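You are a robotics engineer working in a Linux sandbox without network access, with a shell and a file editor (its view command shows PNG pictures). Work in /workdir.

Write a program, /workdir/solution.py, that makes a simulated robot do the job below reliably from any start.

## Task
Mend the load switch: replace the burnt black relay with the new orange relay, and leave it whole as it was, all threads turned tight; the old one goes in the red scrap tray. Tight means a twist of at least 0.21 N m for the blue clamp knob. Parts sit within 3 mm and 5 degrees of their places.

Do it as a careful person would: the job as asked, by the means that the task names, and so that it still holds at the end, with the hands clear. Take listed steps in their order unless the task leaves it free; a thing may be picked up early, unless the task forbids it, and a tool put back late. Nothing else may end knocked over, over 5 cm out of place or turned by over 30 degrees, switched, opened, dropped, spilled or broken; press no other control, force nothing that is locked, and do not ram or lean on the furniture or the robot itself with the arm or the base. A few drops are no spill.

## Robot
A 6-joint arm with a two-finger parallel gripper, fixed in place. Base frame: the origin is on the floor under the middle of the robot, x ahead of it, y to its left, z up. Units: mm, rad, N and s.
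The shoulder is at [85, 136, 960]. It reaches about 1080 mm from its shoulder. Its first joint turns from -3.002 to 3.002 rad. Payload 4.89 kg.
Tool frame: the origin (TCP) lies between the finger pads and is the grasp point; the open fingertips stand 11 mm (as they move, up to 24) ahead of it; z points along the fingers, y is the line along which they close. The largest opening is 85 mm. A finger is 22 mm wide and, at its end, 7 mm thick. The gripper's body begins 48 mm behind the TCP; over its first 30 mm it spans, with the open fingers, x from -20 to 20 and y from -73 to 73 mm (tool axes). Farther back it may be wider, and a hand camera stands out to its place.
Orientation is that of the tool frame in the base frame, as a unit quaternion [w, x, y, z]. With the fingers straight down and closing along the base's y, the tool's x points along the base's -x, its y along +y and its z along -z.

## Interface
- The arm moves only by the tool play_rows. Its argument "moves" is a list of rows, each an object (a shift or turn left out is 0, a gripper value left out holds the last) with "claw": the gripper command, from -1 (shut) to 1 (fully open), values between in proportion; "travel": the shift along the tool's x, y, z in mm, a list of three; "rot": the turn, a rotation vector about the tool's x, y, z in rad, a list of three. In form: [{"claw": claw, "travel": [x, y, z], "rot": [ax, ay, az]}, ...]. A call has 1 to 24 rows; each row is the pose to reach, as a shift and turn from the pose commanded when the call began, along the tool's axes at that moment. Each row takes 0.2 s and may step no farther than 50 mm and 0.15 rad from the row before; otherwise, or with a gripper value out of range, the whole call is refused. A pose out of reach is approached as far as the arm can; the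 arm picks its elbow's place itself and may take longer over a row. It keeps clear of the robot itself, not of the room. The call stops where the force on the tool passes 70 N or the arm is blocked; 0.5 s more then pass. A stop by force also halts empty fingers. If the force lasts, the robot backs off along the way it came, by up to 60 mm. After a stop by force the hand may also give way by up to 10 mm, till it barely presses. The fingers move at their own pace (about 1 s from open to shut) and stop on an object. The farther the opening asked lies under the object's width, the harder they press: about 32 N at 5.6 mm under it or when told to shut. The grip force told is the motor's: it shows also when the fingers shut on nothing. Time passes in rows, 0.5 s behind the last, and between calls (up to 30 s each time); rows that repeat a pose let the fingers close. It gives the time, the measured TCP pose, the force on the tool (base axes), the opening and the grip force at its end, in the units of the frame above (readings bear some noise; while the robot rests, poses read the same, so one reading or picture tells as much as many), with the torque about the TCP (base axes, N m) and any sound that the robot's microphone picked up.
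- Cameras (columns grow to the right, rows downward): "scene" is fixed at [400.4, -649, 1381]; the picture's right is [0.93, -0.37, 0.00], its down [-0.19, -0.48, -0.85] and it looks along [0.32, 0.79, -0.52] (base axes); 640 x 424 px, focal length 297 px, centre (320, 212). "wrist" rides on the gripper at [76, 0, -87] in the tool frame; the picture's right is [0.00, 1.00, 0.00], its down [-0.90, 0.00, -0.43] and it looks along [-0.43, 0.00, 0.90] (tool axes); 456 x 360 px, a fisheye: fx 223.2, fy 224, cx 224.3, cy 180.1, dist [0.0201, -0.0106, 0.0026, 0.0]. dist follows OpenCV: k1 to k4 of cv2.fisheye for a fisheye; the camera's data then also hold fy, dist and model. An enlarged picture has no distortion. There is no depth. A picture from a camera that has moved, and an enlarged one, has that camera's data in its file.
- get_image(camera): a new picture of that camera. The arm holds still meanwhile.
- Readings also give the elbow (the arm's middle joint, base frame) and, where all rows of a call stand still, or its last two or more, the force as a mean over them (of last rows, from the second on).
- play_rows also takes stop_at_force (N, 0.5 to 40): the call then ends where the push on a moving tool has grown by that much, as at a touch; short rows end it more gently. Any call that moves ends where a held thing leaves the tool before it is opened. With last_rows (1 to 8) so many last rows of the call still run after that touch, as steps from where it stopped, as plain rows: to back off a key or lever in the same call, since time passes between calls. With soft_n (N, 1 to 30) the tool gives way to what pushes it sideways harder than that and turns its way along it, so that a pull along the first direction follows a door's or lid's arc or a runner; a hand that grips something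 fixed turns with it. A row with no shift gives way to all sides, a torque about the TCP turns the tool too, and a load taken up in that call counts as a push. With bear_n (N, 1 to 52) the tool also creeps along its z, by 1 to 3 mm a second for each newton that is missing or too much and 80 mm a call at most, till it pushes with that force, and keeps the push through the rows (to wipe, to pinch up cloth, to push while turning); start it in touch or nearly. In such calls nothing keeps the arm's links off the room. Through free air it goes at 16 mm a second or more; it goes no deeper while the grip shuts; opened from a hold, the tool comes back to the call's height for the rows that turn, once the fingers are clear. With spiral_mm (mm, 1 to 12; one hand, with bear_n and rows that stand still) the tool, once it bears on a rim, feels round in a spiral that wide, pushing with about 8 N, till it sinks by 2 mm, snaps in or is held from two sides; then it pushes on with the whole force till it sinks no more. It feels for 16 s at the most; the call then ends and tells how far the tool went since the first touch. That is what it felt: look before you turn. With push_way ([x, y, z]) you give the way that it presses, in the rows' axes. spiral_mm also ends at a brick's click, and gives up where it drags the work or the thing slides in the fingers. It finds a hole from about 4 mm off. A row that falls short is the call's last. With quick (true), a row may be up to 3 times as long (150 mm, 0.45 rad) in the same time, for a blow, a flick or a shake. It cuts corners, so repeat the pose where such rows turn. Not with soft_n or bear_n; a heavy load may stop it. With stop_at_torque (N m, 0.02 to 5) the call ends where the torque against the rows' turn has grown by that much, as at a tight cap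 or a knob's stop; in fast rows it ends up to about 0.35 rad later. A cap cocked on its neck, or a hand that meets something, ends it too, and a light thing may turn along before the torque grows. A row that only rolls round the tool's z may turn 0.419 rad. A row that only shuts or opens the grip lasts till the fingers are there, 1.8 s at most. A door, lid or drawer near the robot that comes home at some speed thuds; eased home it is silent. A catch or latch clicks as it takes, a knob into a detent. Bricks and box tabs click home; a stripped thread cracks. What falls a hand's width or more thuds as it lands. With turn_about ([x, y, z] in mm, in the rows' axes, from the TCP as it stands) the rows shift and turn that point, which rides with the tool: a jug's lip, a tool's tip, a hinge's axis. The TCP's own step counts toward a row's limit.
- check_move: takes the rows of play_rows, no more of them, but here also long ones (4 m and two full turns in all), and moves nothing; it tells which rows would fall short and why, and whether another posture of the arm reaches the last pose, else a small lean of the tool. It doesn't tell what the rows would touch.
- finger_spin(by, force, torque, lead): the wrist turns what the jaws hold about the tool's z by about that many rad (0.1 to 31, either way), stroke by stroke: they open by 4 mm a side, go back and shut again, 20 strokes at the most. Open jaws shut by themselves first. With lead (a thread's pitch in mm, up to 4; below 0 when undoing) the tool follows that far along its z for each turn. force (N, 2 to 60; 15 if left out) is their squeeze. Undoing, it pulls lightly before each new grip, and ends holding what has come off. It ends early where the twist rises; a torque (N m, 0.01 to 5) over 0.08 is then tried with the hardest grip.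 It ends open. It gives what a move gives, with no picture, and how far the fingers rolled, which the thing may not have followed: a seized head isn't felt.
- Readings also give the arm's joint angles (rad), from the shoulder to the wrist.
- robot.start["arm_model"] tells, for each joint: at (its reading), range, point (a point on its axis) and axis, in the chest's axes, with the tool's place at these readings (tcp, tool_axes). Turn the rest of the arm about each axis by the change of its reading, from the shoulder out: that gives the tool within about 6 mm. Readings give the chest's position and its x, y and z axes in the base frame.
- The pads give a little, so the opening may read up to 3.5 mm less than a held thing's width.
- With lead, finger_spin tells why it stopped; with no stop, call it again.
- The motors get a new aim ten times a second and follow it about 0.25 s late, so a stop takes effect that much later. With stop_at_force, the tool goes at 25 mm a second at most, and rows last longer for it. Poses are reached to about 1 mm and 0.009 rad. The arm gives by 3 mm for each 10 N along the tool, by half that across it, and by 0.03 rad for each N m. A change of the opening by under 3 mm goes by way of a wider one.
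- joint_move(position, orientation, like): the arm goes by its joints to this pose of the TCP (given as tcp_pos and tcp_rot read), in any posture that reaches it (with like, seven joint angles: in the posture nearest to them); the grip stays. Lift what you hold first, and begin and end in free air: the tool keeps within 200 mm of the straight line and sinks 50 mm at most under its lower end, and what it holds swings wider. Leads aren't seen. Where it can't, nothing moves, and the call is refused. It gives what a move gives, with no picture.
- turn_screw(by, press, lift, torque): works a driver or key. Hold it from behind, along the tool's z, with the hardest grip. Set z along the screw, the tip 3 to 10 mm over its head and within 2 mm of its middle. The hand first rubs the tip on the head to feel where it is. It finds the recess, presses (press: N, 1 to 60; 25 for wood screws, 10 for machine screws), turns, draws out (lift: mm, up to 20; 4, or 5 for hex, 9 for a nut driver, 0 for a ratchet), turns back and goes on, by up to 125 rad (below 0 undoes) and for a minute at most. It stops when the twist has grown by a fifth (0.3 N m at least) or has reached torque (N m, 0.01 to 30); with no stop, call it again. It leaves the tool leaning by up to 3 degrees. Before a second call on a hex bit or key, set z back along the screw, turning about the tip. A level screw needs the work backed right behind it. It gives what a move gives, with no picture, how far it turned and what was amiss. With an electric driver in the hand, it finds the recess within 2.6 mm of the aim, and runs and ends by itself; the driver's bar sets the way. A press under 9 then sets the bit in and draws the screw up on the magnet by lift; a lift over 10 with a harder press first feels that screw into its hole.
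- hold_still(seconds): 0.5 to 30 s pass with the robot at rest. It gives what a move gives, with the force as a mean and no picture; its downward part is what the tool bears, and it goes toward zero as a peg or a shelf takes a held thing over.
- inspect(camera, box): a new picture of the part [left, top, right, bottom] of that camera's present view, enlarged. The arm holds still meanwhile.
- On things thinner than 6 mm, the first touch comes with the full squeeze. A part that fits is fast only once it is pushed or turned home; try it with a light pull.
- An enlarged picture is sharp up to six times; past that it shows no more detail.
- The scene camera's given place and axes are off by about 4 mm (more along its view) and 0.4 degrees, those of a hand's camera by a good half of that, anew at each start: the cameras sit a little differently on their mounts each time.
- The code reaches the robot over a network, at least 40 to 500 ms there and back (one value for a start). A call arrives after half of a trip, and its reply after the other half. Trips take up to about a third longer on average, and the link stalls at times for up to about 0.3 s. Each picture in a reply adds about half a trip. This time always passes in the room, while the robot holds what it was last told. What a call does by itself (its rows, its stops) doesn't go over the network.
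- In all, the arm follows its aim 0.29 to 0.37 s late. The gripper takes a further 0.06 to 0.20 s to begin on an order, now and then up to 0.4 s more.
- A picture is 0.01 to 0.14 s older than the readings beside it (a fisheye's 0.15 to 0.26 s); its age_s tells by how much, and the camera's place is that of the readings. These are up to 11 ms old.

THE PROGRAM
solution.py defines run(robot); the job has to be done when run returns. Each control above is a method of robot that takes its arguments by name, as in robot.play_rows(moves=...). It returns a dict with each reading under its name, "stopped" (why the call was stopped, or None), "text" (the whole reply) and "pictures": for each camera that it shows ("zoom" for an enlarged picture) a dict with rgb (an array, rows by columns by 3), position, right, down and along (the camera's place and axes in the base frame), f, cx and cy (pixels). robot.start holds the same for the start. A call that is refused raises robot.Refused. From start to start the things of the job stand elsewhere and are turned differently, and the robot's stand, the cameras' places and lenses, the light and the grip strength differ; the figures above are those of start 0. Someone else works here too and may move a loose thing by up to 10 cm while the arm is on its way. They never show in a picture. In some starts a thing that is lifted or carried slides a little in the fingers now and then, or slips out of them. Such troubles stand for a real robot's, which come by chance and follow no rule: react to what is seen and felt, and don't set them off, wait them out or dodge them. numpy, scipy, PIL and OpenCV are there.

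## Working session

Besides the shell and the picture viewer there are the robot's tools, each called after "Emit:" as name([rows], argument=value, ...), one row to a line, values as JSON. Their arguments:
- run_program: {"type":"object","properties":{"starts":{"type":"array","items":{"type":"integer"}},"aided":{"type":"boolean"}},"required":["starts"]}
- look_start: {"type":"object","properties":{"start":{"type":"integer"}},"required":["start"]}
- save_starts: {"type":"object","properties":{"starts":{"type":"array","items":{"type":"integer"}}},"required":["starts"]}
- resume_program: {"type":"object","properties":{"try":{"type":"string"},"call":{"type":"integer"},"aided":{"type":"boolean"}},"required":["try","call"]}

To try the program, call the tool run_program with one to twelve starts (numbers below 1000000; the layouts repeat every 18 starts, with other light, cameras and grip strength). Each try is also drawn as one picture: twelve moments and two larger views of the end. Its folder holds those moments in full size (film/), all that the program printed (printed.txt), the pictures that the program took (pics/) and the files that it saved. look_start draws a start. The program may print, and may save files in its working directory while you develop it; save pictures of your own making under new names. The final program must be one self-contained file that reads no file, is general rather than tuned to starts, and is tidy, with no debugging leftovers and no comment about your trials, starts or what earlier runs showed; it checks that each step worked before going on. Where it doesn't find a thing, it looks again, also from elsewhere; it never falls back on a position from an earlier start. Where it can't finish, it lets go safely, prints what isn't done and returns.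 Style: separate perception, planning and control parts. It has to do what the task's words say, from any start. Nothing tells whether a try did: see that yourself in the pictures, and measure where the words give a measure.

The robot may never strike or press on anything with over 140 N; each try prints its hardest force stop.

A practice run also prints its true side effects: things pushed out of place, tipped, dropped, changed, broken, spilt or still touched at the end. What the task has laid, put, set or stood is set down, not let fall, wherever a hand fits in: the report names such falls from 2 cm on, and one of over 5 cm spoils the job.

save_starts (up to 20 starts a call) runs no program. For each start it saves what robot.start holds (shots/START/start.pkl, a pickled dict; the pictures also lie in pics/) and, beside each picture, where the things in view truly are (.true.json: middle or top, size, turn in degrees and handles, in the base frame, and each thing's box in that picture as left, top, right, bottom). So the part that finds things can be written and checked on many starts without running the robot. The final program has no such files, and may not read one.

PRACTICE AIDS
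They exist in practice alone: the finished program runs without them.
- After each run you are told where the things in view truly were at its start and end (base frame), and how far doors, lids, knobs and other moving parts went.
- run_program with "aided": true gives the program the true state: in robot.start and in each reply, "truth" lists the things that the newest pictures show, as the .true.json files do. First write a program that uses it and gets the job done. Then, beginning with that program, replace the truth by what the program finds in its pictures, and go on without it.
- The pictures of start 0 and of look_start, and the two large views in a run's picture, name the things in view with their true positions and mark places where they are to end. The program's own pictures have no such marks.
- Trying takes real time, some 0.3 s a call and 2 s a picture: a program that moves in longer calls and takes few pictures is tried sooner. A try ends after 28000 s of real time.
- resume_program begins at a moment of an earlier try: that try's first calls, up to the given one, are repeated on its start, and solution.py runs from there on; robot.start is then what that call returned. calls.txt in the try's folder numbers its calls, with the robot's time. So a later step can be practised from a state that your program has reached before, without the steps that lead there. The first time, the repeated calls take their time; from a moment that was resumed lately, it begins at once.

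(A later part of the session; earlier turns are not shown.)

Emit:
run_program(starts=[0,1,2,3,5,6,7,9,11,12,13,15], aided=true)

```text
start 0: the program ran to its end; ended at 47 s after 28 calls; force stops 0; side effects: none; picture: runs/011_start0/film.png
truly, at the start (base frame, mm): clamp bar middle [527.0, 555.0, 874.0], turned -45.0 degrees; orange relay middle [487.0, 595.0, 852.0], turned -45.0 degrees; orange relay middle [511.0, 571.0, 852.0], turned -45.0 degrees; orange relay middle [267.0, 650.0, 817.0], turned 178.0 degrees; orange relay middle [566.0, 515.0, 852.0], turned -45.0 degrees; blue clamp knob middle [527.0, 555.0, 887.0], turned -45.0 degrees; burnt black relay middle [543.0, 539.0, 852.0], turned -45.0 degrees; red scrap tray top [689.0, 392.0, 804.0], turned -45.0 degrees
truly, at the end (base frame, mm): clamp bar middle [541.0, 545.0, 874.0], turned -46.0 degrees; orange relay middle [502.0, 585.0, 852.0], turned -46.0 degrees; orange relay middle [525.0, 561.0, 852.0], turned -46.0 degrees; orange relay middle [267.0, 650.0, 817.0], turned 178.0 degrees; orange relay middle [580.0, 504.0, 852.0], turned -46.0 degrees; blue clamp knob middle [541.0, 545.0, 887.0], turned -46.0 degrees; burnt black relay middle [557.0, 528.0, 852.0], turned -46.0 degrees; red scrap tray top [689.0, 392.0, 804.0], turned -45.0 degrees; load switch middle [541.0, 545.0, 845.0], turned -46.0 degrees; blue spares tray middle [408.0, 687.0, 805.0], turned -55.0 degrees; red scrap tray middle [689.0, 392.0, 805.0], turned -45.0 degrees; spare radio module with the yellow sticker middle [575.0, 695.0, 807.0], turned -48.0 degrees; tester contact arm middle [711.0, 632.0, 834.0], turned to -40.0 degrees (shut -40.0, open 0.0); coin cell tester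 middle [721.0, 608.0, 811.0], turned -45.0 degrees; spare radio module with the orange sticker middle [610.0, 726.0, 807.0], turned -44.0 degrees; black module tray middle [608.0, 728.0, 804.0], turned -45.0 degrees
truly, parts that move: tester contact arm turns from -40 (shut) to 0 (open) degrees: -40 at the start, -40 to -40 on the way, -40 at the end; START key slides from 0 (shut) to 2 (open) mm: -0 at the start, -0 to -0 on the way, -0 at the end; jig clamp turns from 0 (shut) to 105 (open) degrees: 105 at the start, 105 to 105 on the way, 105 at the end; jig turn catch turns from 0 (shut) to 90 (open) degrees: 90 at the start, 90 to 90 on the way, 90 at the end
   loose [([267.0, 650.0, 817.0], 178.0, 0)] [[689.0, 392.0, 804.0]] [[527.0, 555.0, 874.0]]
go t 3.9 p [526.4, 555.4, 1059.4] e [-0.6  0.4 -0.6] F [-0.1, 0.4, -0.9] gap 85.2 0.0  
   loose [([267.0, 650.0, 817.0], 178.0, 0)] [[689.0, 392.0, 804.0]] [[527.0, 555.0, 874.0]]
go t 6.3 p [541.6, 569.0, 949.9] e [ 0.5 -0.1 -0.1] F [0.3, 0.0, 0.0] gap 85.2 0.0  
go t 8.6 p [540.6, 569.3, 949.7] e [-0.5  0.2 -0.3] F [-0.9, 0.1, 0.6] gap 85.2 0.1  
go t 11.6 p [562.2, 590.3, 965.2] e [-7.2 -7.1 -4.8] F [0.3, 0.1, 1.2] gap 85.2 0.1  
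go t 15.2 p [510.2, 564.9, 938.4] e [-16.8   9.9 -11.6] F [0.6, -1.0, -0.1] gap 85.2 0.1  
   loose [([267.0, 650.0, 817.0], 178.0, 0)] [[689.0, 392.0, 804.0]] [[527.0, 555.0, 874.0]]
go t 18.9 p [304.4, 746.9, 903.5] e [ 37.4  96.9 -46.5] F [-0.4, 0.2, -0.2] gap 85.2 0.0  
go t 21.1 p [312.1, 745.2, 854.3] e [ 45.1  95.2 -45.7] F [1.4, 0.1, 0.2] gap 85.2 0.0  
   loose [([267.0, 650.0, 817.0], 178.0, 0)] [[689.0, 392.0, 804.0]] [[527.0, 555.0, 874.0]]
go t 22.5 p [313.8, 744.5, 838.9] e [ 46.8  94.5 -46.1] F [0.2, 0.6, -0.5] gap 51.3 0.1  
go t 24.7 p [322.8, 751.5, 812.7] e [ 55.8 101.5 -24.3] F [5.5, 15.3, 33.4] gap 68.8 15.5  
grip 0 t 30.5 p [321.8, 745.0, 797.5] e None F [2.4, 3.5, 10.2] gap 82.8 4.8  
   loose [([267.0, 650.0, 817.0], 178.0, 0)] [[689.0, 392.0, 804.0]] [[527.0, 555.0, 874.0]]
go t 31.8 p [315.9, 743.7, 825.5] e [  48.9   93.7 -119.5] F [-1.7, -2.2, 6.7] gap 42.4 2.6  stopped in row 3: the held thing left the tool; the commanded pose is now the measured one
   loose [([267.0, 650.0, 817.0], 178.0, 0)] [[689.0, 392.0, 804.0]] [[527.0, 555.0, 874.0]]
go t 36.9 p [544.1, 538.2, 938.7] e [ 0.8 -0.5 -6.3] F [0.4, 0.3, 0.2] gap 0.0 23.5  
   loose [([267.0, 650.0, 817.0], 178.0, 0), ([580.0, 504.0, 852.0], -46.0, 0)] [[689.0, 392.0, 804.0]] [[541.0, 545.0, 874.0]]
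go t 38.9 p [473.3, 468.4, 839.6] e [ 0.7  0.4 -5.4] F [-0.5, 0.2, 0.3] gap 0.0 23.1  
go t 43.3 p [473.0, 467.8, 824.1] e [ 0.4 -0.2 -0.9] F [0.3, -0.5, 0.8] gap 0.0 23.8  stopped in row 19: the force on the tool changed by as much as was asked; the commanded pose now lies on the row's line, as far along as the tool got
grip 50 t 45.1 p [473.1, 467.6, 823.2] e None F [-0.2, -0.2, 0.2] gap 49.5 0.1  
go t 46.9 p [472.0, 468.2, 950.0] e [-0.6  0.2  0. ] F [-0.5, 0.0, -1.4] gap 49.5 0.1  
   loose [([267.0, 650.0, 817.0], 178.0, 0), ([580.0, 504.0, 852.0], -46.0, 0)] [[689.0, 392.0, 804.0]] [[541.0, 545.0, 874.0]]

start 1: the program ran to its end; ended at 45 s after 28 calls; force stops 0; side effects: ls box was pushed out of place; picture: runs/011_start1/film.png
truly, at the start (base frame, mm): clamp bar middle [633.0, 520.0, 874.0], turned -45.0 degrees; orange relay middle [593.0, 559.0, 852.0], turned -45.0 degrees; orange relay middle [617.0, 536.0, 852.0], turned -45.0 degrees; orange relay middle [378.0, 621.0, 817.0], turned -122.0 degrees; orange relay middle [672.0, 480.0, 852.0], turned -45.0 degrees; blue clamp knob middle [633.0, 520.0, 887.0], turned -45.0 degrees; burnt black relay middle [649.0, 503.0, 852.0], turned -45.0 degrees; red scrap tray top [795.0, 357.0, 804.0], turned -45.0 degrees; blue spares tray middle [477.0, 675.0, 805.0], turned -45.0 degrees; load switch middle [633.0, 520.0, 845.0], turned -45.0 degrees; spare radio module with the yellow sticker middle [681.0, 660.0, 807.0], turned -48.0 degrees
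truly, at the end (base frame, mm): clamp bar middle [682.0, 423.0, 874.0], turned 2.0 degrees; orange relay middle [626.0, 422.0, 852.0], turned 1.0 degrees; orange relay middle [659.0, 423.0, 852.0], turned 1.0 degrees; orange relay middle [378.0, 621.0, 817.0], turned -122.0 degrees; orange relay middle [738.0, 425.0, 852.0], turned 1.0 degrees; blue clamp knob middle [682.0, 424.0, 887.0], turned 1.0 degrees; burnt black relay middle [705.0, 424.0, 852.0], turned 1.0 degrees; red scrap tray top [831.0, 340.0, 804.0], turned -42.0 degrees; load switch middle [682.0, 424.0, 845.0], turned 1.0 degrees; blue spares tray middle [465.0, 647.0, 805.0], turned -64.0 degrees; spare radio module with the yellow sticker middle [681.0, 660.0, 807.0], turned -48.0 degrees; red scrap tray middle [831.0, 340.0, 805.0], turned -42.0 degrees; tester contact arm middle [817.0, 596.0, 834.0], turned to -40.0 degrees (shut -40.0, open 0.0); coin cell tester middle [827.0, 573.0, 811.0], turned -45.0 degrees; spare radio module with the orange sticker middle [716.0, 691.0, 807.0], turned -44.0 degrees; black module tray middle [714.0, 693.0, 804.0], turned -45.0 degrees
truly, parts that move: tester contact arm turns from -40 (shut) to 0 (open) degrees: -40 at the start, -40 to -40 on the way, -40 at the end; jig clamp turns from 0 (shut) to 105 (open) degrees: 105 at the start, 105 to 105 on the way, 105 at the end; START key slides from 0 (shut) to 2 (open) mm: -0 at the start, -0 to -0 on the way, -0 at the end; jig turn catch turns from 0 (shut) to 90 (open) degrees: 90 at the start, 90 to 90 on the way, 90 at the end
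 [633.6, 520.7, 1059.7] e [ 0.6  0.7 -0.3] F [-0.6, -0.8, 0.0] gap 85.1 0.0  
   loose [([378.0, 621.0, 817.0], -122.0, 0)] [[795.0, 357.0, 804.0]] [[633.0, 520.0, 874.0]]
go t 5.6 p [647.8, 534.8, 950.3] e [0.7 0.7 0.3] F [0.4, -1.6, 0.0] gap 85.1 0.0  
go t 8.4 p [646.4, 534.6, 950.4] e [-0.7  0.5  0.4] F [-0.4, -0.8, 0.5] gap 85.1 0.0  
go t 11.3 p [660.7, 548.2, 959.5] e [-14.7 -14.2 -10.5] F [0.7, 0.1, -0.2] gap 85.1 0.1  
go t 15.4 p [608.1, 543.4, 924.3] e [-24.9  23.4 -25.7] F [0.3, -0.1, -0.7] gap 85.1 0.2  
   loose [([378.0, 621.0, 817.0], -122.0, 0)] [[795.0, 357.0, 804.0]] [[633.0, 520.0, 874.0]]
go t 19.9 p [499.1, 788.7, 867.9] e [121.1 167.7 -82.1] F [-0.3, -0.3, 0.1] gap 85.1 0.1  
go t 21.4 p [512.3, 783.5, 820.8] e [134.3 162.5 -79.2] F [0.4, 0.1, 0.8] gap 85.1 0.4  
   loose [([378.0, 621.0, 817.0], -122.0, 0)] [[795.0, 357.0, 804.0]] [[633.0, 520.0, 874.0]]
go t 23.4 p [512.7, 790.1, 825.2] e [134.7 169.1 -59.8] F [-10.0, 13.6, 28.9] gap 54.3 12.8  
go t 26.0 p [527.5, 782.7, 795.7] e [149.5 161.7 -41.3] F [-14.1, -15.5, 55.7] gap 73.5 10.3  
grip 0 t 32.1 p [527.5, 782.7, 795.7] e None F [-13.2, -15.6, 56.0] gap 73.5 10.8  
   loose [([378.0, 621.0, 817.0], -122.0, 0)] [[795.0, 357.0, 804.0]] [[633.0, 520.0, 874.0]]
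go t 34.0 p [518.9, 781.2, 815.5] e [ 140.9  160.2 -129.5] F [-0.3, -3.8, 14.9] gap 46.5 7.6  stopped in row 3: the held thing left the tool; the commanded pose is now the measured one
   loose [([378.0, 621.0, 817.0], -122.0, 0)] [[795.0, 357.0, 804.0]] [[633.0, 520.0, 874.0]]
go t 35.8 p [527.0, 764.0, 826.0] e [-122.3  260.3 -119. ] F [-1.0, -0.5, -0.7] gap 0.1 28.7  stopped in row 3: the held thing left the tool; the commanded pose is now the measured one
   loose [([378.0, 621.0, 817.0], -122.0, 0)] [[795.0, 357.0, 804.0]] [[633.0, 520.0, 874.0]]
go t 39.4 p [569.6, 436.9, 842.3] e [-9.   3.9 -2.7] F [-8.8, 4.9, -1.1] gap 0.1 28.7  
go t 40.9 p [569.4, 436.2, 842.6] e [-9.2  3.2 17.6] F [0.1, -0.2, -0.2] gap 0.1 28.5  stopped in row 3: the force on the tool changed by as much as was asked; the commanded pose now lies on the row's line, as far along as the tool got
grip 50 t 42.8 p [566.9, 438.0, 839.8] e None F [-6.4, 2.5, -4.2] gap 50.5 0.0  
go t 44.6 p [578.2, 433.1, 949.0] e [-0.4  0.1 -1. ] F [0.5, 0.3, 0.7] gap 49.9 0.2  
   loose [([626.0, 422.0, 852.0], 1.0, 0), ([659.0, 423.0, 852.0], 1.0, 0), ([378.0, 621.0, 817.0], -122.0, 0), ([738.0, 425.0, 852.0], 1.0, 0)] [[831.0, 340.0, 804.0]] [[682.0, 423.0, 874.0]]

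start 2: the program ran to its end; ended at 318 s after 219 calls; force stops 2, the hardest at 77 N; side effects: none; picture: runs/011_start2/film.png
truly, at the start (base frame, mm): clamp bar middle [668.0, 485.0, 874.0], turned -45.0 degrees; orange relay middle [628.0, 524.0, 852.0], turned -45.0 degrees; orange relay middle [652.0, 501.0, 852.0], turned -45.0 degrees; orange relay middle [458.0, 575.0, 817.0], turned 54.0 degrees; orange relay middle [708.0, 445.0, 852.0], turned -45.0 degrees; blue clamp knob middle [668.0, 485.0, 887.0], turned -45.0 degrees; burnt black relay middle [684.0, 468.0, 852.0], turned -45.0 degrees; red scrap tray top [831.0, 322.0, 804.0], turned -45.0 degrees
truly, at the end (base frame, mm): clamp bar middle [671.0, 474.0, 874.0], turned -47.0 degrees; orange relay middle [632.0, 516.0, 852.0], turned -47.0 degrees; orange relay middle [655.0, 491.0, 852.0], turned -47.0 degrees; orange relay middle [458.0, 575.0, 817.0], turned 54.0 degrees; orange relay middle [709.0, 434.0, 852.0], turned -47.0 degrees; blue clamp knob middle [671.0, 475.0, 887.0], turned -56.0 degrees; burnt black relay middle [686.0, 458.0, 851.0], turned -47.0 degrees; red scrap tray top [831.0, 322.0, 804.0], turned -45.0 degrees; load switch middle [671.0, 475.0, 845.0], turned -47.0 degrees; red scrap tray middle [831.0, 322.0, 805.0], turned -45.0 degrees; spare radio module with the yellow sticker middle [716.0, 625.0, 807.0], turned -48.0 degrees; blue spares tray middle [512.0, 640.0, 805.0], turned -45.0 degrees; tester contact arm middle [852.0, 561.0, 834.0], turned to -40.0 degrees (shut -40.0, open 0.0); coin cell tester middle [862.0, 538.0, 811.0], turned -45.0 degrees; spare radio module with the orange sticker middle [751.0, 656.0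, 807.0], turned -44.0 degrees; black module tray middle [749.0, 658.0, 804.0], turned -45.0 degrees
truly, parts that move: tester contact arm turns from -40 (shut) to 0 (open) degrees: -40 at the start, -40 to -40 on the way, -40 at the end; START key slides from 0 (shut) to 2 (open) mm: -0 at the start, -0 to -0 on the way, -0 at the end; jig turn catch turns from 0 (shut) to 90 (open) degrees: 90 at the start, 90 to 90 on the way, 90 at the end; jig clamp turns from 0 (shut) to 105 (open) degrees: 105 at the start, 105 to 105 on the way, 105 at the end
ked; the commanded pose now lies on the row's line, as far along as the tool got
go t 275.6 p [671.9, 449.1, 919.6] e [ 7.8  5.8 11.1] F [-0.2, 0.7, 0.0] gap 0.0 28.7  stopped in row 2: the force on the tool changed by as much as was asked; the commanded pose now lies on the row's line, as far along as the tool got
go t 277.3 p [671.6, 448.8, 919.7] e [ 7.1  5.6 11.1] F [0.4, -0.4, 0.6] gap 0.0 29.2  stopped in row 4: the force on the tool changed by as much as was asked; the commanded pose now lies on the row's line, as far along as the tool got
go t 278.8 p [670.3, 448.1, 919.4] e [ 6.   5.  10.8] F [-0.2, 0.3, 0.6] gap 0.0 28.4  stopped in row 4: the force on the tool changed by as much as was asked; the commanded pose now lies on the row's line, as far along as the tool got
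go t 279.9 p [670.4, 448.3, 919.5] e [ 6.7  5.6 11. ] F [-0.6, 0.1, 0.5] gap 0.0 28.7  stopped in row 2: the force on the tool changed by as much as was asked; the commanded pose now lies on the row's line, as far along as the tool got
go t 281.0 p [670.3, 448.4, 919.5] e [ 6.6  5.6 11. ] F [0.0, 0.1, -0.7] gap 0.0 28.9  stopped in row 2: the force on the tool changed by as much as was asked; the commanded pose now lies on the row's line, as far along as the tool got
go t 282.1 p [670.4, 448.4, 919.6] e [ 6.7  5.5 11.1] F [0.2, -0.6, 1.0] gap 0.0 28.2  stopped in row 2: the force on the tool changed by as much as was asked; the commanded pose now lies on the row's line, as far along as the tool got
go t 286.0 p [664.7, 441.5, 907.4] e [ 1.  -1.4 -1.2] F [-0.4, 0.1, -0.3] gap 0.0 29.1  
go t 289.8 p [657.5, 437.6, 896.1] e [ 0.5  0.2 -1.4] F [0.5, -1.0, -0.8] gap 0.0 29.0  
go t 293.9 p [650.8, 431.3, 885.0] e [ 1.   0.5 -0.4] F [0.8, -0.6, 0.1] gap 0.0 28.7  
go t 297.9 p [642.2, 423.9, 871.5] e [-0.3 -0.4 -1.9] F [-0.8, 0.2, 0.5] gap 0.0 28.6  
go t 301.9 p [635.3, 417.1, 860.1] e [ 0.  -0.6 -1.2] F [-0.4, 0.4, 0.0] gap 0.0 28.4  
go t 306.0 p [628.0, 411.5, 848.9] e [-0.   0.4 -0.3] F [-0.7, 0.3, -0.4] gap 0.0 29.1  
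go t 310.0 p [620.3, 403.6, 835.8] e [-0.5 -1.  -1.3] F [0.6, 0.1, 1.2] gap 0.0 28.4  
go t 314.0 p [614.0, 397.1, 824.2] e [ 0.4 -0.9 -0.8] F [0.4, -0.1, 0.2] gap 0.0 28.5  
grip 50 t 315.9 p [614.3, 397.3, 824.0] e None F [-0.3, 1.2, 0.6] gap 50.4 0.0  
go t 317.7 p [615.0, 398.7, 948.9] e [ 1.4  0.7 -1.1] F [0.6, -1.1, -0.1] gap 50.4 0.1  
   loose [([458.0, 575.0, 817.0], 54.0, 0), ([709.0, 434.0, 852.0], -47.0, 0)] [[831.0, 322.0, 804.0]] [[671.0, 474.0, 874.0]]

start 3: the program ran to its end; ended at 79 s after 35 calls; force stops 1, the hardest at 111 N; side effects: ls spares was pushed out of place; picture: runs/011_start3/film.png
truly, at the start (base frame, mm): clamp bar middle [633.0, 590.0, 874.0], turned -45.0 degrees; orange relay middle [593.0, 630.0, 852.0], turned -45.0 degrees; orange relay middle [617.0, 607.0, 852.0], turned -45.0 degrees; orange relay middle [359.0, 717.0, 817.0], turned 128.0 degrees; orange relay middle [672.0, 551.0, 852.0], turned -45.0 degrees; blue clamp knob middle [633.0, 590.0, 887.0], turned -45.0 degrees; burnt black relay middle [649.0, 574.0, 852.0], turned -45.0 degrees; red scrap tray top [795.0, 428.0, 804.0], turned -45.0 degrees
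truly, at the end (base frame, mm): clamp bar middle [642.0, 568.0, 874.0], turned -48.0 degrees; orange relay middle [605.0, 609.0, 852.0], turned -48.0 degrees; orange relay middle [627.0, 585.0, 852.0], turned -48.0 degrees; orange relay middle [359.0, 717.0, 817.0], turned 128.0 degrees; orange relay middle [680.0, 526.0, 851.0], turned -48.0 degrees; blue clamp knob middle [642.0, 568.0, 887.0], turned -51.0 degrees; burnt black relay middle [658.0, 551.0, 852.0], turned -48.0 degrees; red scrap tray top [795.0, 428.0, 804.0], turned -45.0 degrees; load switch middle [642.0, 568.0, 845.0], turned -48.0 degrees; blue spares tray middle [524.0, 717.0, 805.0], turned -48.0 degrees; red scrap tray middle [795.0, 428.0, 805.0], turned -45.0 degrees; spare radio module with the yellow sticker middle [681.0, 730.0, 807.0], turned -48.0 degrees; tester contact arm middle [817.0, 667.0, 834.0], turned to -40.0 degrees (shut -40.0, open 0.0); coin cell tester middle [827.0, 643.0, 811.0], turned -45.0 degrees; spare radio module with the orange sticker middle [716.0, 762.0, 807.0], turned -44.0 degrees; black module tray middle [714.0, 764.0, 804.0], turned -45.0 degrees
truly, parts that move: tester contact arm turns from -40 (shut) to 0 (open) degrees: -40 at the start, -40 to -40 on the way, -40 at the end; START key slides from 0 (shut) to 2 (open) mm: -0 at the start, -0 to -0 on the way, -0 at the end; jig turn catch turns from 0 (shut) to 90 (open) degrees: 90 at the start, 90 to 90 on the way, 90 at the end
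0.6] e [-45.    0.1 -19.4] F [-0.2, -0.9, -0.2] gap 85.1 0.0  
   loose [([359.0, 717.0, 817.0], 128.0, 0)] [[795.0, 428.0, 804.0]] [[633.0, 590.0, 874.0]]
go t 19.8 p [540.5, 786.1, 892.5] e [181.5  69.1 -57.5] F [1.3, -0.4, 0.1] gap 85.1 0.1  
go t 23.2 p [555.8, 779.2, 842.4] e [196.8  62.2 -57.6] F [-0.7, 0.7, -0.9] gap 85.1 0.1  
   loose [([359.0, 717.0, 817.0], 128.0, 0)] [[795.0, 428.0, 804.0]] [[633.0, 590.0, 874.0]]
go t 25.2 p [560.3, 777.5, 832.2] e [201.3  60.5 -52.8] F [-1.9, -0.5, 5.6] gap 51.8 1.3  
go t 28.6 p [579.2, 777.0, 811.3] e [220.2  60.  -25.7] F [9.1, 9.7, 41.0] gap 59.7 19.5  
grip 0 t 34.6 p [579.2, 777.0, 811.2] e None F [9.1, 10.1, 40.7] gap 59.7 19.3  
   loose [([359.0, 717.0, 817.0], 128.0, 0)] [[795.0, 428.0, 804.0]] [[633.0, 590.0, 874.0]]
go t 36.6 p [564.5, 776.7, 829.3] e [ 205.5   59.7 -115.7] F [-0.7, 1.2, 19.9] gap 21.6 14.9  stopped in row 3: the held thing left the tool; the commanded pose is now the measured one
   loose [([359.0, 717.0, 817.0], 128.0, 0)] [[795.0, 428.0, 804.0]] [[633.0, 590.0, 874.0]]
go t 39.8 p [647.5, 571.8, 932.5] e [ -1.8  -1.9 -12.5] F [-1.4, -0.1, 0.3] gap 0.0 31.0  
   loose [([359.0, 717.0, 817.0], 128.0, 0), ([680.0, 526.0, 852.0], -48.0, 0)] [[795.0, 428.0, 804.0]] [[642.0, 568.0, 874.0]]
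go t 42.0 p [624.1, 546.2, 921.1] e [45.5 43.2 76.1] F [0.0, -0.2, 1.1] gap 0.0 31.7 pop stopped in row 4: the force on the tool passed its limit at 111 N (the readings are from after the stop); the commanded pose is now the measured one
go t 46.0 p [619.0, 542.3, 909.0] e [ 0.6  1.5 -0.1] F [-0.3, -0.4, -0.7] gap 0.0 31.6  
go t 50.0 p [614.0, 537.5, 898.3] e [1.3 2.1 1.2] F [0.1, 0.2, -0.1] gap 0.0 31.1  
go t 53.9 p [607.3, 531.4, 886.0] e [0.3 1.4 0.9] F [0.4, -0.1, 0.3] gap 0.0 31.6  
go t 57.9 p [602.1, 526.3, 873.9] e [0.8 1.7 0.9] F [-0.2, 0.4, -0.1] gap 0.0 31.9  
go t 61.9 p [596.4, 521.1, 861.8] e [0.8 1.9 0.8] F [0.4, -0.1, -0.4] gap 0.0 31.4  
go t 65.9 p [590.6, 515.8, 849.4] e [0.7 2.  0.4] F [-0.6, -0.8, 0.6] gap 0.0 31.3  
go t 69.9 p [584.1, 509.9, 838.0] e [-0.1  1.5  1. ] F [-0.2, -0.8, 0.4] gap 0.0 31.6  
go t 73.9 p [579.3, 503.9, 826.5] e [0.7 0.9 1.5] F [-0.2, 1.3, -0.4] gap 0.0 31.7  
grip 50 t 75.9 p [578.9, 503.5, 826.2] e None F [-1.6, -2.1, -1.0] gap 49.7 0.0  
go t 77.9 p [580.2, 506.4, 951.7] e [1.6 3.4 1.7] F [-0.3, 0.1, 0.5] gap 49.8 0.1  
   loose [([359.0, 717.0, 817.0], 128.0, 0), ([680.0, 526.0, 851.0], -48.0, 0)] [[795.0, 428.0, 804.0]] [[642.0, 568.0, 874.0]]

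start 5: the program ran to its end; ended at 174 s after 121 calls; force stops 1, the hardest at 70 N; side effects: none; picture: runs/011_start5/film.png
truly, at the start (base frame, mm): clamp bar middle [562.0, 661.0, 874.0], turned -45.0 degrees; orange relay middle [523.0, 701.0, 852.0], turned -45.0 degrees; orange relay middle [546.0, 677.0, 852.0], turned -45.0 degrees; orange relay middle [594.0, 487.0, 817.0], turned 122.0 degrees; orange relay middle [602.0, 622.0, 852.0], turned -45.0 degrees; blue clamp knob middle [562.0, 661.0, 887.0], turned -45.0 degrees; burnt black relay middle [578.0, 645.0, 852.0], turned -45.0 degrees; red scrap tray top [725.0, 499.0, 804.0], turned -45.0 degrees
truly, at the end (base frame, mm): clamp bar middle [562.0, 661.0, 874.0], turned -45.0 degrees; orange relay middle [523.0, 701.0, 852.0], turned -45.0 degrees; orange relay middle [546.0, 677.0, 852.0], turned -45.0 degrees; orange relay middle [594.0, 487.0, 817.0], turned 122.0 degrees; orange relay middle [602.0, 622.0, 852.0], turned -45.0 degrees; blue clamp knob middle [562.0, 661.0, 887.0], turned -45.0 degrees; burnt black relay middle [578.0, 645.0, 852.0], turned -45.0 degrees; red scrap tray top [725.0, 499.0, 804.0], turned -45.0 degrees; load switch middle [562.0, 661.0, 845.0], turned -45.0 degrees; red scrap tray middle [725.0, 499.0, 805.0], turned -45.0 degrees; spare radio module with the yellow sticker middle [610.0, 801.0, 807.0], turned -48.0 degrees; blue spares tray middle [407.0, 817.0, 805.0], turned -45.0 degrees; coin cell tester middle [757.0, 714.0, 811.0], turned -45.0 degrees; spare radio module with the orange sticker middle [646.0, 832.0, 807.0], turned -44.0 degrees; black module tray middle [643.0, 834.0, 804.0], turned -45.0 degrees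; coin cell marked A middle [824.0, 612.0, 802.0], turned 75.0 degrees
truly, parts that move: START key slides from 0 (shut) to 2 (open) mm: -0 at the start, -0 to -0 on the way, -0 at the end; tester contact arm turns from -40 (shut) to 0 (open) degrees: -40 at the start, -40 to -40 on the way, -40 at the end
much as was asked; the commanded pose now lies on the row's line, as far along as the tool got
go t 159.0 p [484.8, 586.3, 824.7] e [-11.2   6.1  -0.1] F [-0.5, -1.0, 0.4] gap 0.0 0.1  stopped in row 4: the force on the tool changed by as much as was asked; the commanded pose now lies on the row's line, as far along as the tool got
go t 160.4 p [485.1, 585.8, 824.8] e [-11.1   5.6  -0.1] F [-0.5, 0.5, 0.8] gap 0.0 0.1  stopped in row 3: the force on the tool changed by as much as was asked; the commanded pose now lies on the row's line, as far along as the tool got
go t 161.8 p [485.5, 586.1, 824.8] e [-10.8   6.2  -0.1] F [0.8, -1.9, 3.2] gap 0.0 0.1  stopped in row 3: the force on the tool changed by as much as was asked; the commanded pose now lies on the row's line, as far along as the tool got
go t 163.3 p [485.9, 586.1, 824.8] e [-10.6   6.   -0.1] F [0.5, 0.1, 0.3] gap 0.0 0.0  stopped in row 4: the force on the tool changed by as much as was asked; the commanded pose now lies on the row's line, as far along as the tool got
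go t 164.6 p [486.1, 585.7, 824.8] e [-10.6   5.6  -0.1] F [-0.3, -0.1, 1.2] gap 0.0 0.1  stopped in row 3: the force on the tool changed by as much as was asked; the commanded pose now lies on the row's line, as far along as the tool got
go t 166.0 p [486.3, 585.7, 824.8] e [-10.5   5.8  -0.1] F [-0.1, -1.6, 0.5] gap 0.0 0.1  stopped in row 3: the force on the tool changed by as much as was asked; the commanded pose now lies on the row's line, as far along as the tool got
go t 167.3 p [486.2, 585.5, 824.9] e [-10.7   5.6   0. ] F [0.4, -0.4, 0.0] gap 0.0 0.1  stopped in row 3: the force on the tool changed by as much as was asked; the commanded pose now lies on the row's line, as far along as the tool got
go t 168.8 p [486.5, 585.1, 824.9] e [-10.4   5.3  -0.1] F [0.0, 0.3, 0.4] gap 0.0 0.0  stopped in row 3: the force on the tool changed by as much as was asked; the commanded pose now lies on the row's line, as far along as the tool got
go t 170.2 p [487.0, 584.9, 824.8] e [-20.6  10.9  -0.2] F [0.0, -0.8, 1.1] gap 0.0 0.1  stopped in row 3: the force on the tool changed by as much as was asked; the commanded pose now lies on the row's line, as far along as the tool got
grip 50 t 171.8 p [486.8, 584.8, 824.5] e None F [-0.2, -1.6, 3.6] gap 50.7 0.0  
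go t 173.7 p [507.6, 573.6, 949.1] e [ 0.  -0.4 -0.9] F [0.1, 0.1, 0.0] gap 50.0 0.1  
   loose [([594.0, 487.0, 817.0], 122.0, 0)] [[725.0, 499.0, 804.0]] [[562.0, 661.0, 874.0]]

start 6: the program ran to its end; ended at 36 s after 28 calls; force stops 0; side effects: ls spares was pushed out of place; ls box was pushed out of place; picture: runs/011_start6/film.png
truly, at the start (base frame, mm): clamp bar middle [633.0, 520.0, 874.0], turned -45.0 degrees; orange relay middle [593.0, 559.0, 852.0], turned -45.0 degrees; orange relay middle [617.0, 536.0, 852.0], turned -45.0 degrees; orange relay middle [485.0, 555.0, 817.0], turned 93.0 degrees; orange relay middle [672.0, 480.0, 852.0], turned -45.0 degrees; blue clamp knob middle [633.0, 520.0, 887.0], turned -45.0 degrees; burnt black relay middle [649.0, 503.0, 852.0], turned -45.0 degrees; red scrap tray top [795.0, 357.0, 804.0], turned -45.0 degrees; blue spares tray middle [477.0, 675.0, 805.0], turned -45.0 degrees; load switch middle [633.0, 520.0, 845.0], turned -45.0 degrees; spare radio module with the yellow sticker middle [681.0, 660.0, 807.0], turned -48.0 degrees
truly, at the end (base frame, mm): clamp bar middle [646.0, 412.0, 874.0], turned -5.0 degrees; orange relay middle [591.0, 418.0, 851.0], turned -6.0 degrees; orange relay middle [623.0, 415.0, 852.0], turned -6.0 degrees; orange relay middle [485.0, 543.0, 817.0], turned 63.0 degrees; orange relay middle [702.0, 407.0, 852.0], turned -6.0 degrees; blue clamp knob middle [646.0, 413.0, 887.0], turned -6.0 degrees; burnt black relay middle [669.0, 410.0, 852.0], turned -6.0 degrees; red scrap tray top [808.0, 346.0, 804.0], turned -38.0 degrees; load switch middle [646.0, 413.0, 845.0], turned -6.0 degrees; blue spares tray middle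 [517.0, 601.0, 805.0], turned -26.0 degrees; red scrap tray middle [808.0, 346.0, 805.0], turned -38.0 degrees; spare radio module with the yellow sticker middle [681.0, 660.0, 807.0], turned -48.0 degrees; tester contact arm middle [817.0, 596.0, 834.0], turned to -40.0 degrees (shut -40.0, open 0.0); coin cell tester middle [827.0, 573.0, 811.0], turned -45.0 degrees; spare radio module with the orange sticker middle [716.0, 691.0, 807.0], turned -44.0 degrees; black module tray middle [714.0, 693.0, 804.0], turned -45.0 degrees
truly, parts that move: tester contact arm turns from -40 (shut) to 0 (open) degrees: -40 at the start, -40 to -40 on the way, -40 at the end; jig clamp turns from 0 (shut) to 105 (open) degrees: 105 at the start, 105 to 105 on the way, 105 at the end; jig turn catch turns from 0 (shut) to 90 (open) degrees: 90 at the start, 90 to 90 on the way, 90 at the end
, 1059.5] e [ 0.1 -0.9 -0.5] F [0.4, 0.6, 0.9] gap 85.3 0.0  
   loose [([485.0, 555.0, 817.0], 93.0, 0)] [[795.0, 357.0, 804.0]] [[633.0, 520.0, 874.0]]
go t 4.8 p [646.4, 533.9, 949.8] e [-0.7 -0.2 -0.2] F [0.2, 0.5, 0.3] gap 85.3 0.1  
go t 7.3 p [646.9, 534.9, 950.3] e [-0.2  0.8  0.3] F [0.2, 0.4, -0.9] gap 85.3 0.1  
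go t 9.8 p [661.1, 548.4, 960.0] e [-14.3 -14.  -10. ] F [-0.8, -0.5, 0.0] gap 85.3 0.0  
go t 13.5 p [608.1, 542.9, 925.2] e [-24.9  22.9 -24.8] F [-0.2, -0.2, 0.3] gap 85.3 0.0  
   loose [([485.0, 555.0, 817.0], 93.0, 0)] [[795.0, 357.0, 804.0]] [[633.0, 520.0, 874.0]]
go t 17.5 p [530.0, 667.7, 888.6] e [ 45.  112.7 -61.4] F [0.3, 0.6, 0.2] gap 85.3 0.1  
go t 19.7 p [542.6, 662.7, 840.9] e [ 57.6 107.7 -59.1] F [1.2, -0.4, 0.2] gap 85.3 0.1  
   loose [([485.0, 555.0, 817.0], 93.0, 0)] [[795.0, 357.0, 804.0]] [[633.0, 520.0, 874.0]]
go t 21.2 p [546.2, 662.3, 830.5] e [ 61.2 107.3 -54.5] F [-1.0, 2.0, 6.6] gap 52.2 1.4  
go t 23.6 p [561.3, 652.9, 809.7] e [ 76.3  97.9 -27.3] F [-7.3, -20.1, 52.8] gap 63.4 25.8  
grip 0 t 24.6 p [561.6, 652.7, 809.3] e None F [-5.7, -20.7, 52.8] gap 64.2 25.1  
   loose [([485.0, 555.0, 817.0], 93.0, 0)] [[795.0, 357.0, 804.0]] [[633.0, 520.0, 874.0]]
go t 26.1 p [548.6, 659.3, 820.6] e [  63.6  104.3 -124.4] F [-0.9, -0.8, 5.0] gap 27.4 2.3  stopped in row 3: the held thing left the tool; the commanded pose is now the measured one
   loose [([485.0, 555.0, 817.0], 93.0, 0)] [[795.0, 357.0, 804.0]] [[633.0, 520.0, 874.0]]
go t 28.4 p [596.8, 586.7, 872.8] e [-52.5  83.  -72.2] F [1.3, -0.6, 0.6] gap 0.1 34.9  stopped in row 7: the held thing left the tool; the commanded pose is now the measured one
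   loose [([485.0, 543.0, 817.0], 63.0, 0), ([690.0, 475.0, 852.0], -39.0, 0)] [[795.0, 357.0, 804.0]] [[646.0, 510.0, 874.0]]
go t 30.6 p [577.3, 442.4, 864.7] e [-1.3  9.4 19.7] F [-2.5, 19.0, 36.8] gap 0.1 34.2  
go t 31.8 p [576.8, 442.7, 865.4] e [-1.8  9.7 40.4] F [-0.3, 2.9, 1.3] gap 0.1 35.9  stopped in row 3: the force on the tool changed by as much as was asked; the commanded pose now lies on the row's line, as far along as the tool got
grip 50 t 33.6 p [577.7, 442.3, 864.2] e None F [-0.4, -0.4, 0.6] gap 50.5 0.1 pop 
go t 35.2 p [578.3, 431.9, 949.2] e [-0.3 -1.1 -0.8] F [-1.2, 0.0, 0.4] gap 50.5 0.0  
   loose [([591.0, 418.0, 851.0], -6.0, 0), ([623.0, 415.0, 852.0], -6.0, 0), ([485.0, 543.0, 817.0], 63.0, 0), ([702.0, 407.0, 852.0], -6.0, 0)] [[808.0, 346.0, 804.0]] [[646.0, 412.0, 874.0]]

start 7: the program crashed; ended at 1373 s after 1005 calls; force stops 1, the hardest at 82 N; side effects: spare module was pushed out of place; ls bar is still touched; picture: runs/011_start7/film.png
truly, at the start (base frame, mm): clamp bar middle [562.0, 590.0, 874.0], turned -45.0 degrees; orange relay middle [523.0, 630.0, 852.0], turned -45.0 degrees; orange relay middle [546.0, 607.0, 852.0], turned -45.0 degrees; orange relay middle [489.0, 706.0, 817.0], turned 61.0 degrees; orange relay middle [602.0, 551.0, 852.0], turned -45.0 degrees; blue clamp knob middle [562.0, 590.0, 887.0], turned -45.0 degrees; burnt black relay middle [578.0, 574.0, 852.0], turned -45.0 degrees; red scrap tray top [725.0, 428.0, 804.0], turned -45.0 degrees
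truly, at the end (base frame, mm): clamp bar middle [540.0, 552.0, 874.0], turned -28.0 degrees; orange relay middle [491.0, 578.0, 852.0], turned -27.0 degrees; orange relay middle [520.0, 563.0, 852.0], turned -28.0 degrees; orange relay middle [489.0, 706.0, 817.0], turned 61.0 degrees; orange relay middle [589.0, 525.0, 852.0], turned -28.0 degrees; blue clamp knob middle [540.0, 552.0, 887.0], turned -28.0 degrees; burnt black relay middle [560.0, 541.0, 852.0], turned -28.0 degrees; red scrap tray top [725.0, 428.0, 804.0], turned -45.0 degrees; load switch middle [540.0, 552.0, 845.0], turned -28.0 degrees; blue spares tray middle [407.0, 746.0, 805.0], turned -45.0 degrees; spare radio module with the yellow sticker middle [617.0, 697.0, 811.0], turned -85.0 degrees; spare radio module with the orange sticker middle [659.0, 745.0, 807.0], turned -46.0 degrees; black module tray middle [660.0, 747.0, 804.0], turned -45.0 degrees; spare radio module with the blue sticker middle [695.0, 776.0, 807.0], turned -41.0 degrees; START key middle [539.0, 881.0, 830.0], slid to -0.0 (shut 0.0, open 2.0); coin cell tester middle [757.0, 643.0, 811.0], turned -45.0 degrees
truly, parts that move: tester contact arm turns from -40 (shut) to 0 (open) degrees: -40 at the start, -40 to -40 on the way, -40 at the end; START key slides from 0 (shut) to 2 (open) mm: -0 at the start, -0 to -0 on the way, -0 at the end
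),'F',o['force'],'gap',o['finger_gap'],o['gripper_force'],o.get('heard') or '',(o['stopped'] or '')[:150])
    ~~~~~^^^^^^^^^^^^^^^^^^^^^^^^^^^^^^^^^^^^^^^^^^^^^^^^^^^^^^^^^^^^^^^^^^^^^^^^^^^^^^^^^^^^^^^^^^^^^^^^^^^^^^^^^^^^^^^^^^^^^^^^^^^^^^^^^^^^^^^^^^^^^^^^^^^^^^^^^^^^^^^^^^^^^^^^^^^^^^^^^^^^^^^^^^
    return array2string(a, max_line_width, precision, suppress_small, ' ', "")
    return _array2string(a, options, separator, prefix)
    return f(self, *args, **kwargs)
    format_function = _get_format_function(data, **options)
    return formatdict['float']()
           ~~~~~~~~~~~~~~~~~~~^^
    'float': lambda: FloatingFormat(
                     ~~~~~~~~~~~~~~^
        data, precision, floatmode, suppress, sign, legacy=legacy),
        ^^^^^^^^^^^^^^^^^^^^^^^^^^^^^^^^^^^^^^^^^^^^^^^^^^^^^^^^^^
    self.fillFormat(data)
    ~~~~~~~~~~~~~~~^^^^^^
    max_val = np.max(abs_non_zero)
    return _wrapreduction(a, np.maximum, 'max', axis, None, out,
                          keepdims=keepdims, initial=initial, where=where)
RecursionError: maximum recursion depth exceeded

start 9: the program crashed; ended at 2698 s after 2114 calls; force stops 1, the hardest at 70 N; side effects: ls box is still touched; picture: runs/011_start9/film.png
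truly, at the start (base frame, mm): clamp bar middle [527.0, 626.0, 874.0], turned -45.0 degrees; orange relay middle [487.0, 665.0, 852.0], turned -45.0 degrees; orange relay middle [511.0, 642.0, 852.0], turned -45.0 degrees; orange relay middle [388.0, 620.0, 817.0], turned -115.0 degrees; orange relay middle [566.0, 586.0, 852.0], turned -45.0 degrees; blue clamp knob middle [527.0, 626.0, 887.0], turned -45.0 degrees; burnt black relay middle [543.0, 610.0, 852.0], turned -45.0 degrees; red scrap tray top [689.0, 463.0, 804.0], turned -45.0 degrees; red scrap tray middle [689.0, 463.0, 805.0], turned -45.0 degrees
truly, at the end (base frame, mm): clamp bar middle [540.0, 607.0, 874.0], turned -31.0 degrees; orange relay middle [492.0, 636.0, 852.0], turned -31.0 degrees; orange relay middle [520.0, 619.0, 852.0], turned -31.0 degrees; orange relay middle [388.0, 620.0, 817.0], turned -115.0 degrees; orange relay middle [588.0, 578.0, 852.0], turned -31.0 degrees; blue clamp knob middle [540.0, 607.0, 887.0], turned -30.0 degrees; burnt black relay middle [560.0, 595.0, 852.0], turned -31.0 degrees; red scrap tray top [689.0, 463.0, 804.0], turned -45.0 degrees; load switch middle [540.0, 607.0, 845.0], turned -31.0 degrees; blue spares tray middle [383.0, 762.0, 805.0], turned -55.0 degrees; spare radio module with the yellow sticker middle [575.0, 766.0, 807.0], turned -48.0 degrees; spare radio module with the orange sticker middle [610.0, 797.0, 807.0], turned -44.0 degrees; black module tray middle [608.0, 799.0, 804.0], turned -45.0 degrees; spare radio module with the blue sticker middle [646.0, 828.0, 807.0], turned -40.0 degrees; coin cell tester middle [721.0, 679.0, 811.0], turned -45.0 degrees; START key middle [503.0, 916.0, 830.0], slid to -0.0 (shut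 0.0, open 2.0)
truly, parts that move: tester contact arm turns from -40 (shut) to 0 (open) degrees: -40 at the start, -40 to -40 on the way, -40 at the end; START key slides from 0 (shut) to 2 (open) mm: -0 at the start, -0 to -0 on the way, -0 at the end
),'F',o['force'],'gap',o['finger_gap'],o['gripper_force'],o.get('heard') or '',(o['stopped'] or '')[:150])
    ~~~~~^^^^^^^^^^^^^^^^^^^^^^^^^^^^^^^^^^^^^^^^^^^^^^^^^^^^^^^^^^^^^^^^^^^^^^^^^^^^^^^^^^^^^^^^^^^^^^^^^^^^^^^^^^^^^^^^^^^^^^^^^^^^^^^^^^^^^^^^^^^^^^^^^^^^^^^^^^^^^^^^^^^^^^^^^^^^^^^^^^^^^^^^^^
    return array2string(a, max_line_width, precision, suppress_small, ' ', "")
    return _array2string(a, options, separator, prefix)
    return f(self, *args, **kwargs)
    format_function = _get_format_function(data, **options)
    return formatdict['float']()
           ~~~~~~~~~~~~~~~~~~~^^
    'float': lambda: FloatingFormat(
                     ~~~~~~~~~~~~~~^
        data, precision, floatmode, suppress, sign, legacy=legacy),
        ^^^^^^^^^^^^^^^^^^^^^^^^^^^^^^^^^^^^^^^^^^^^^^^^^^^^^^^^^^
    self.fillFormat(data)
    ~~~~~~~~~~~~~~~^^^^^^
    max_val = np.max(abs_non_zero)
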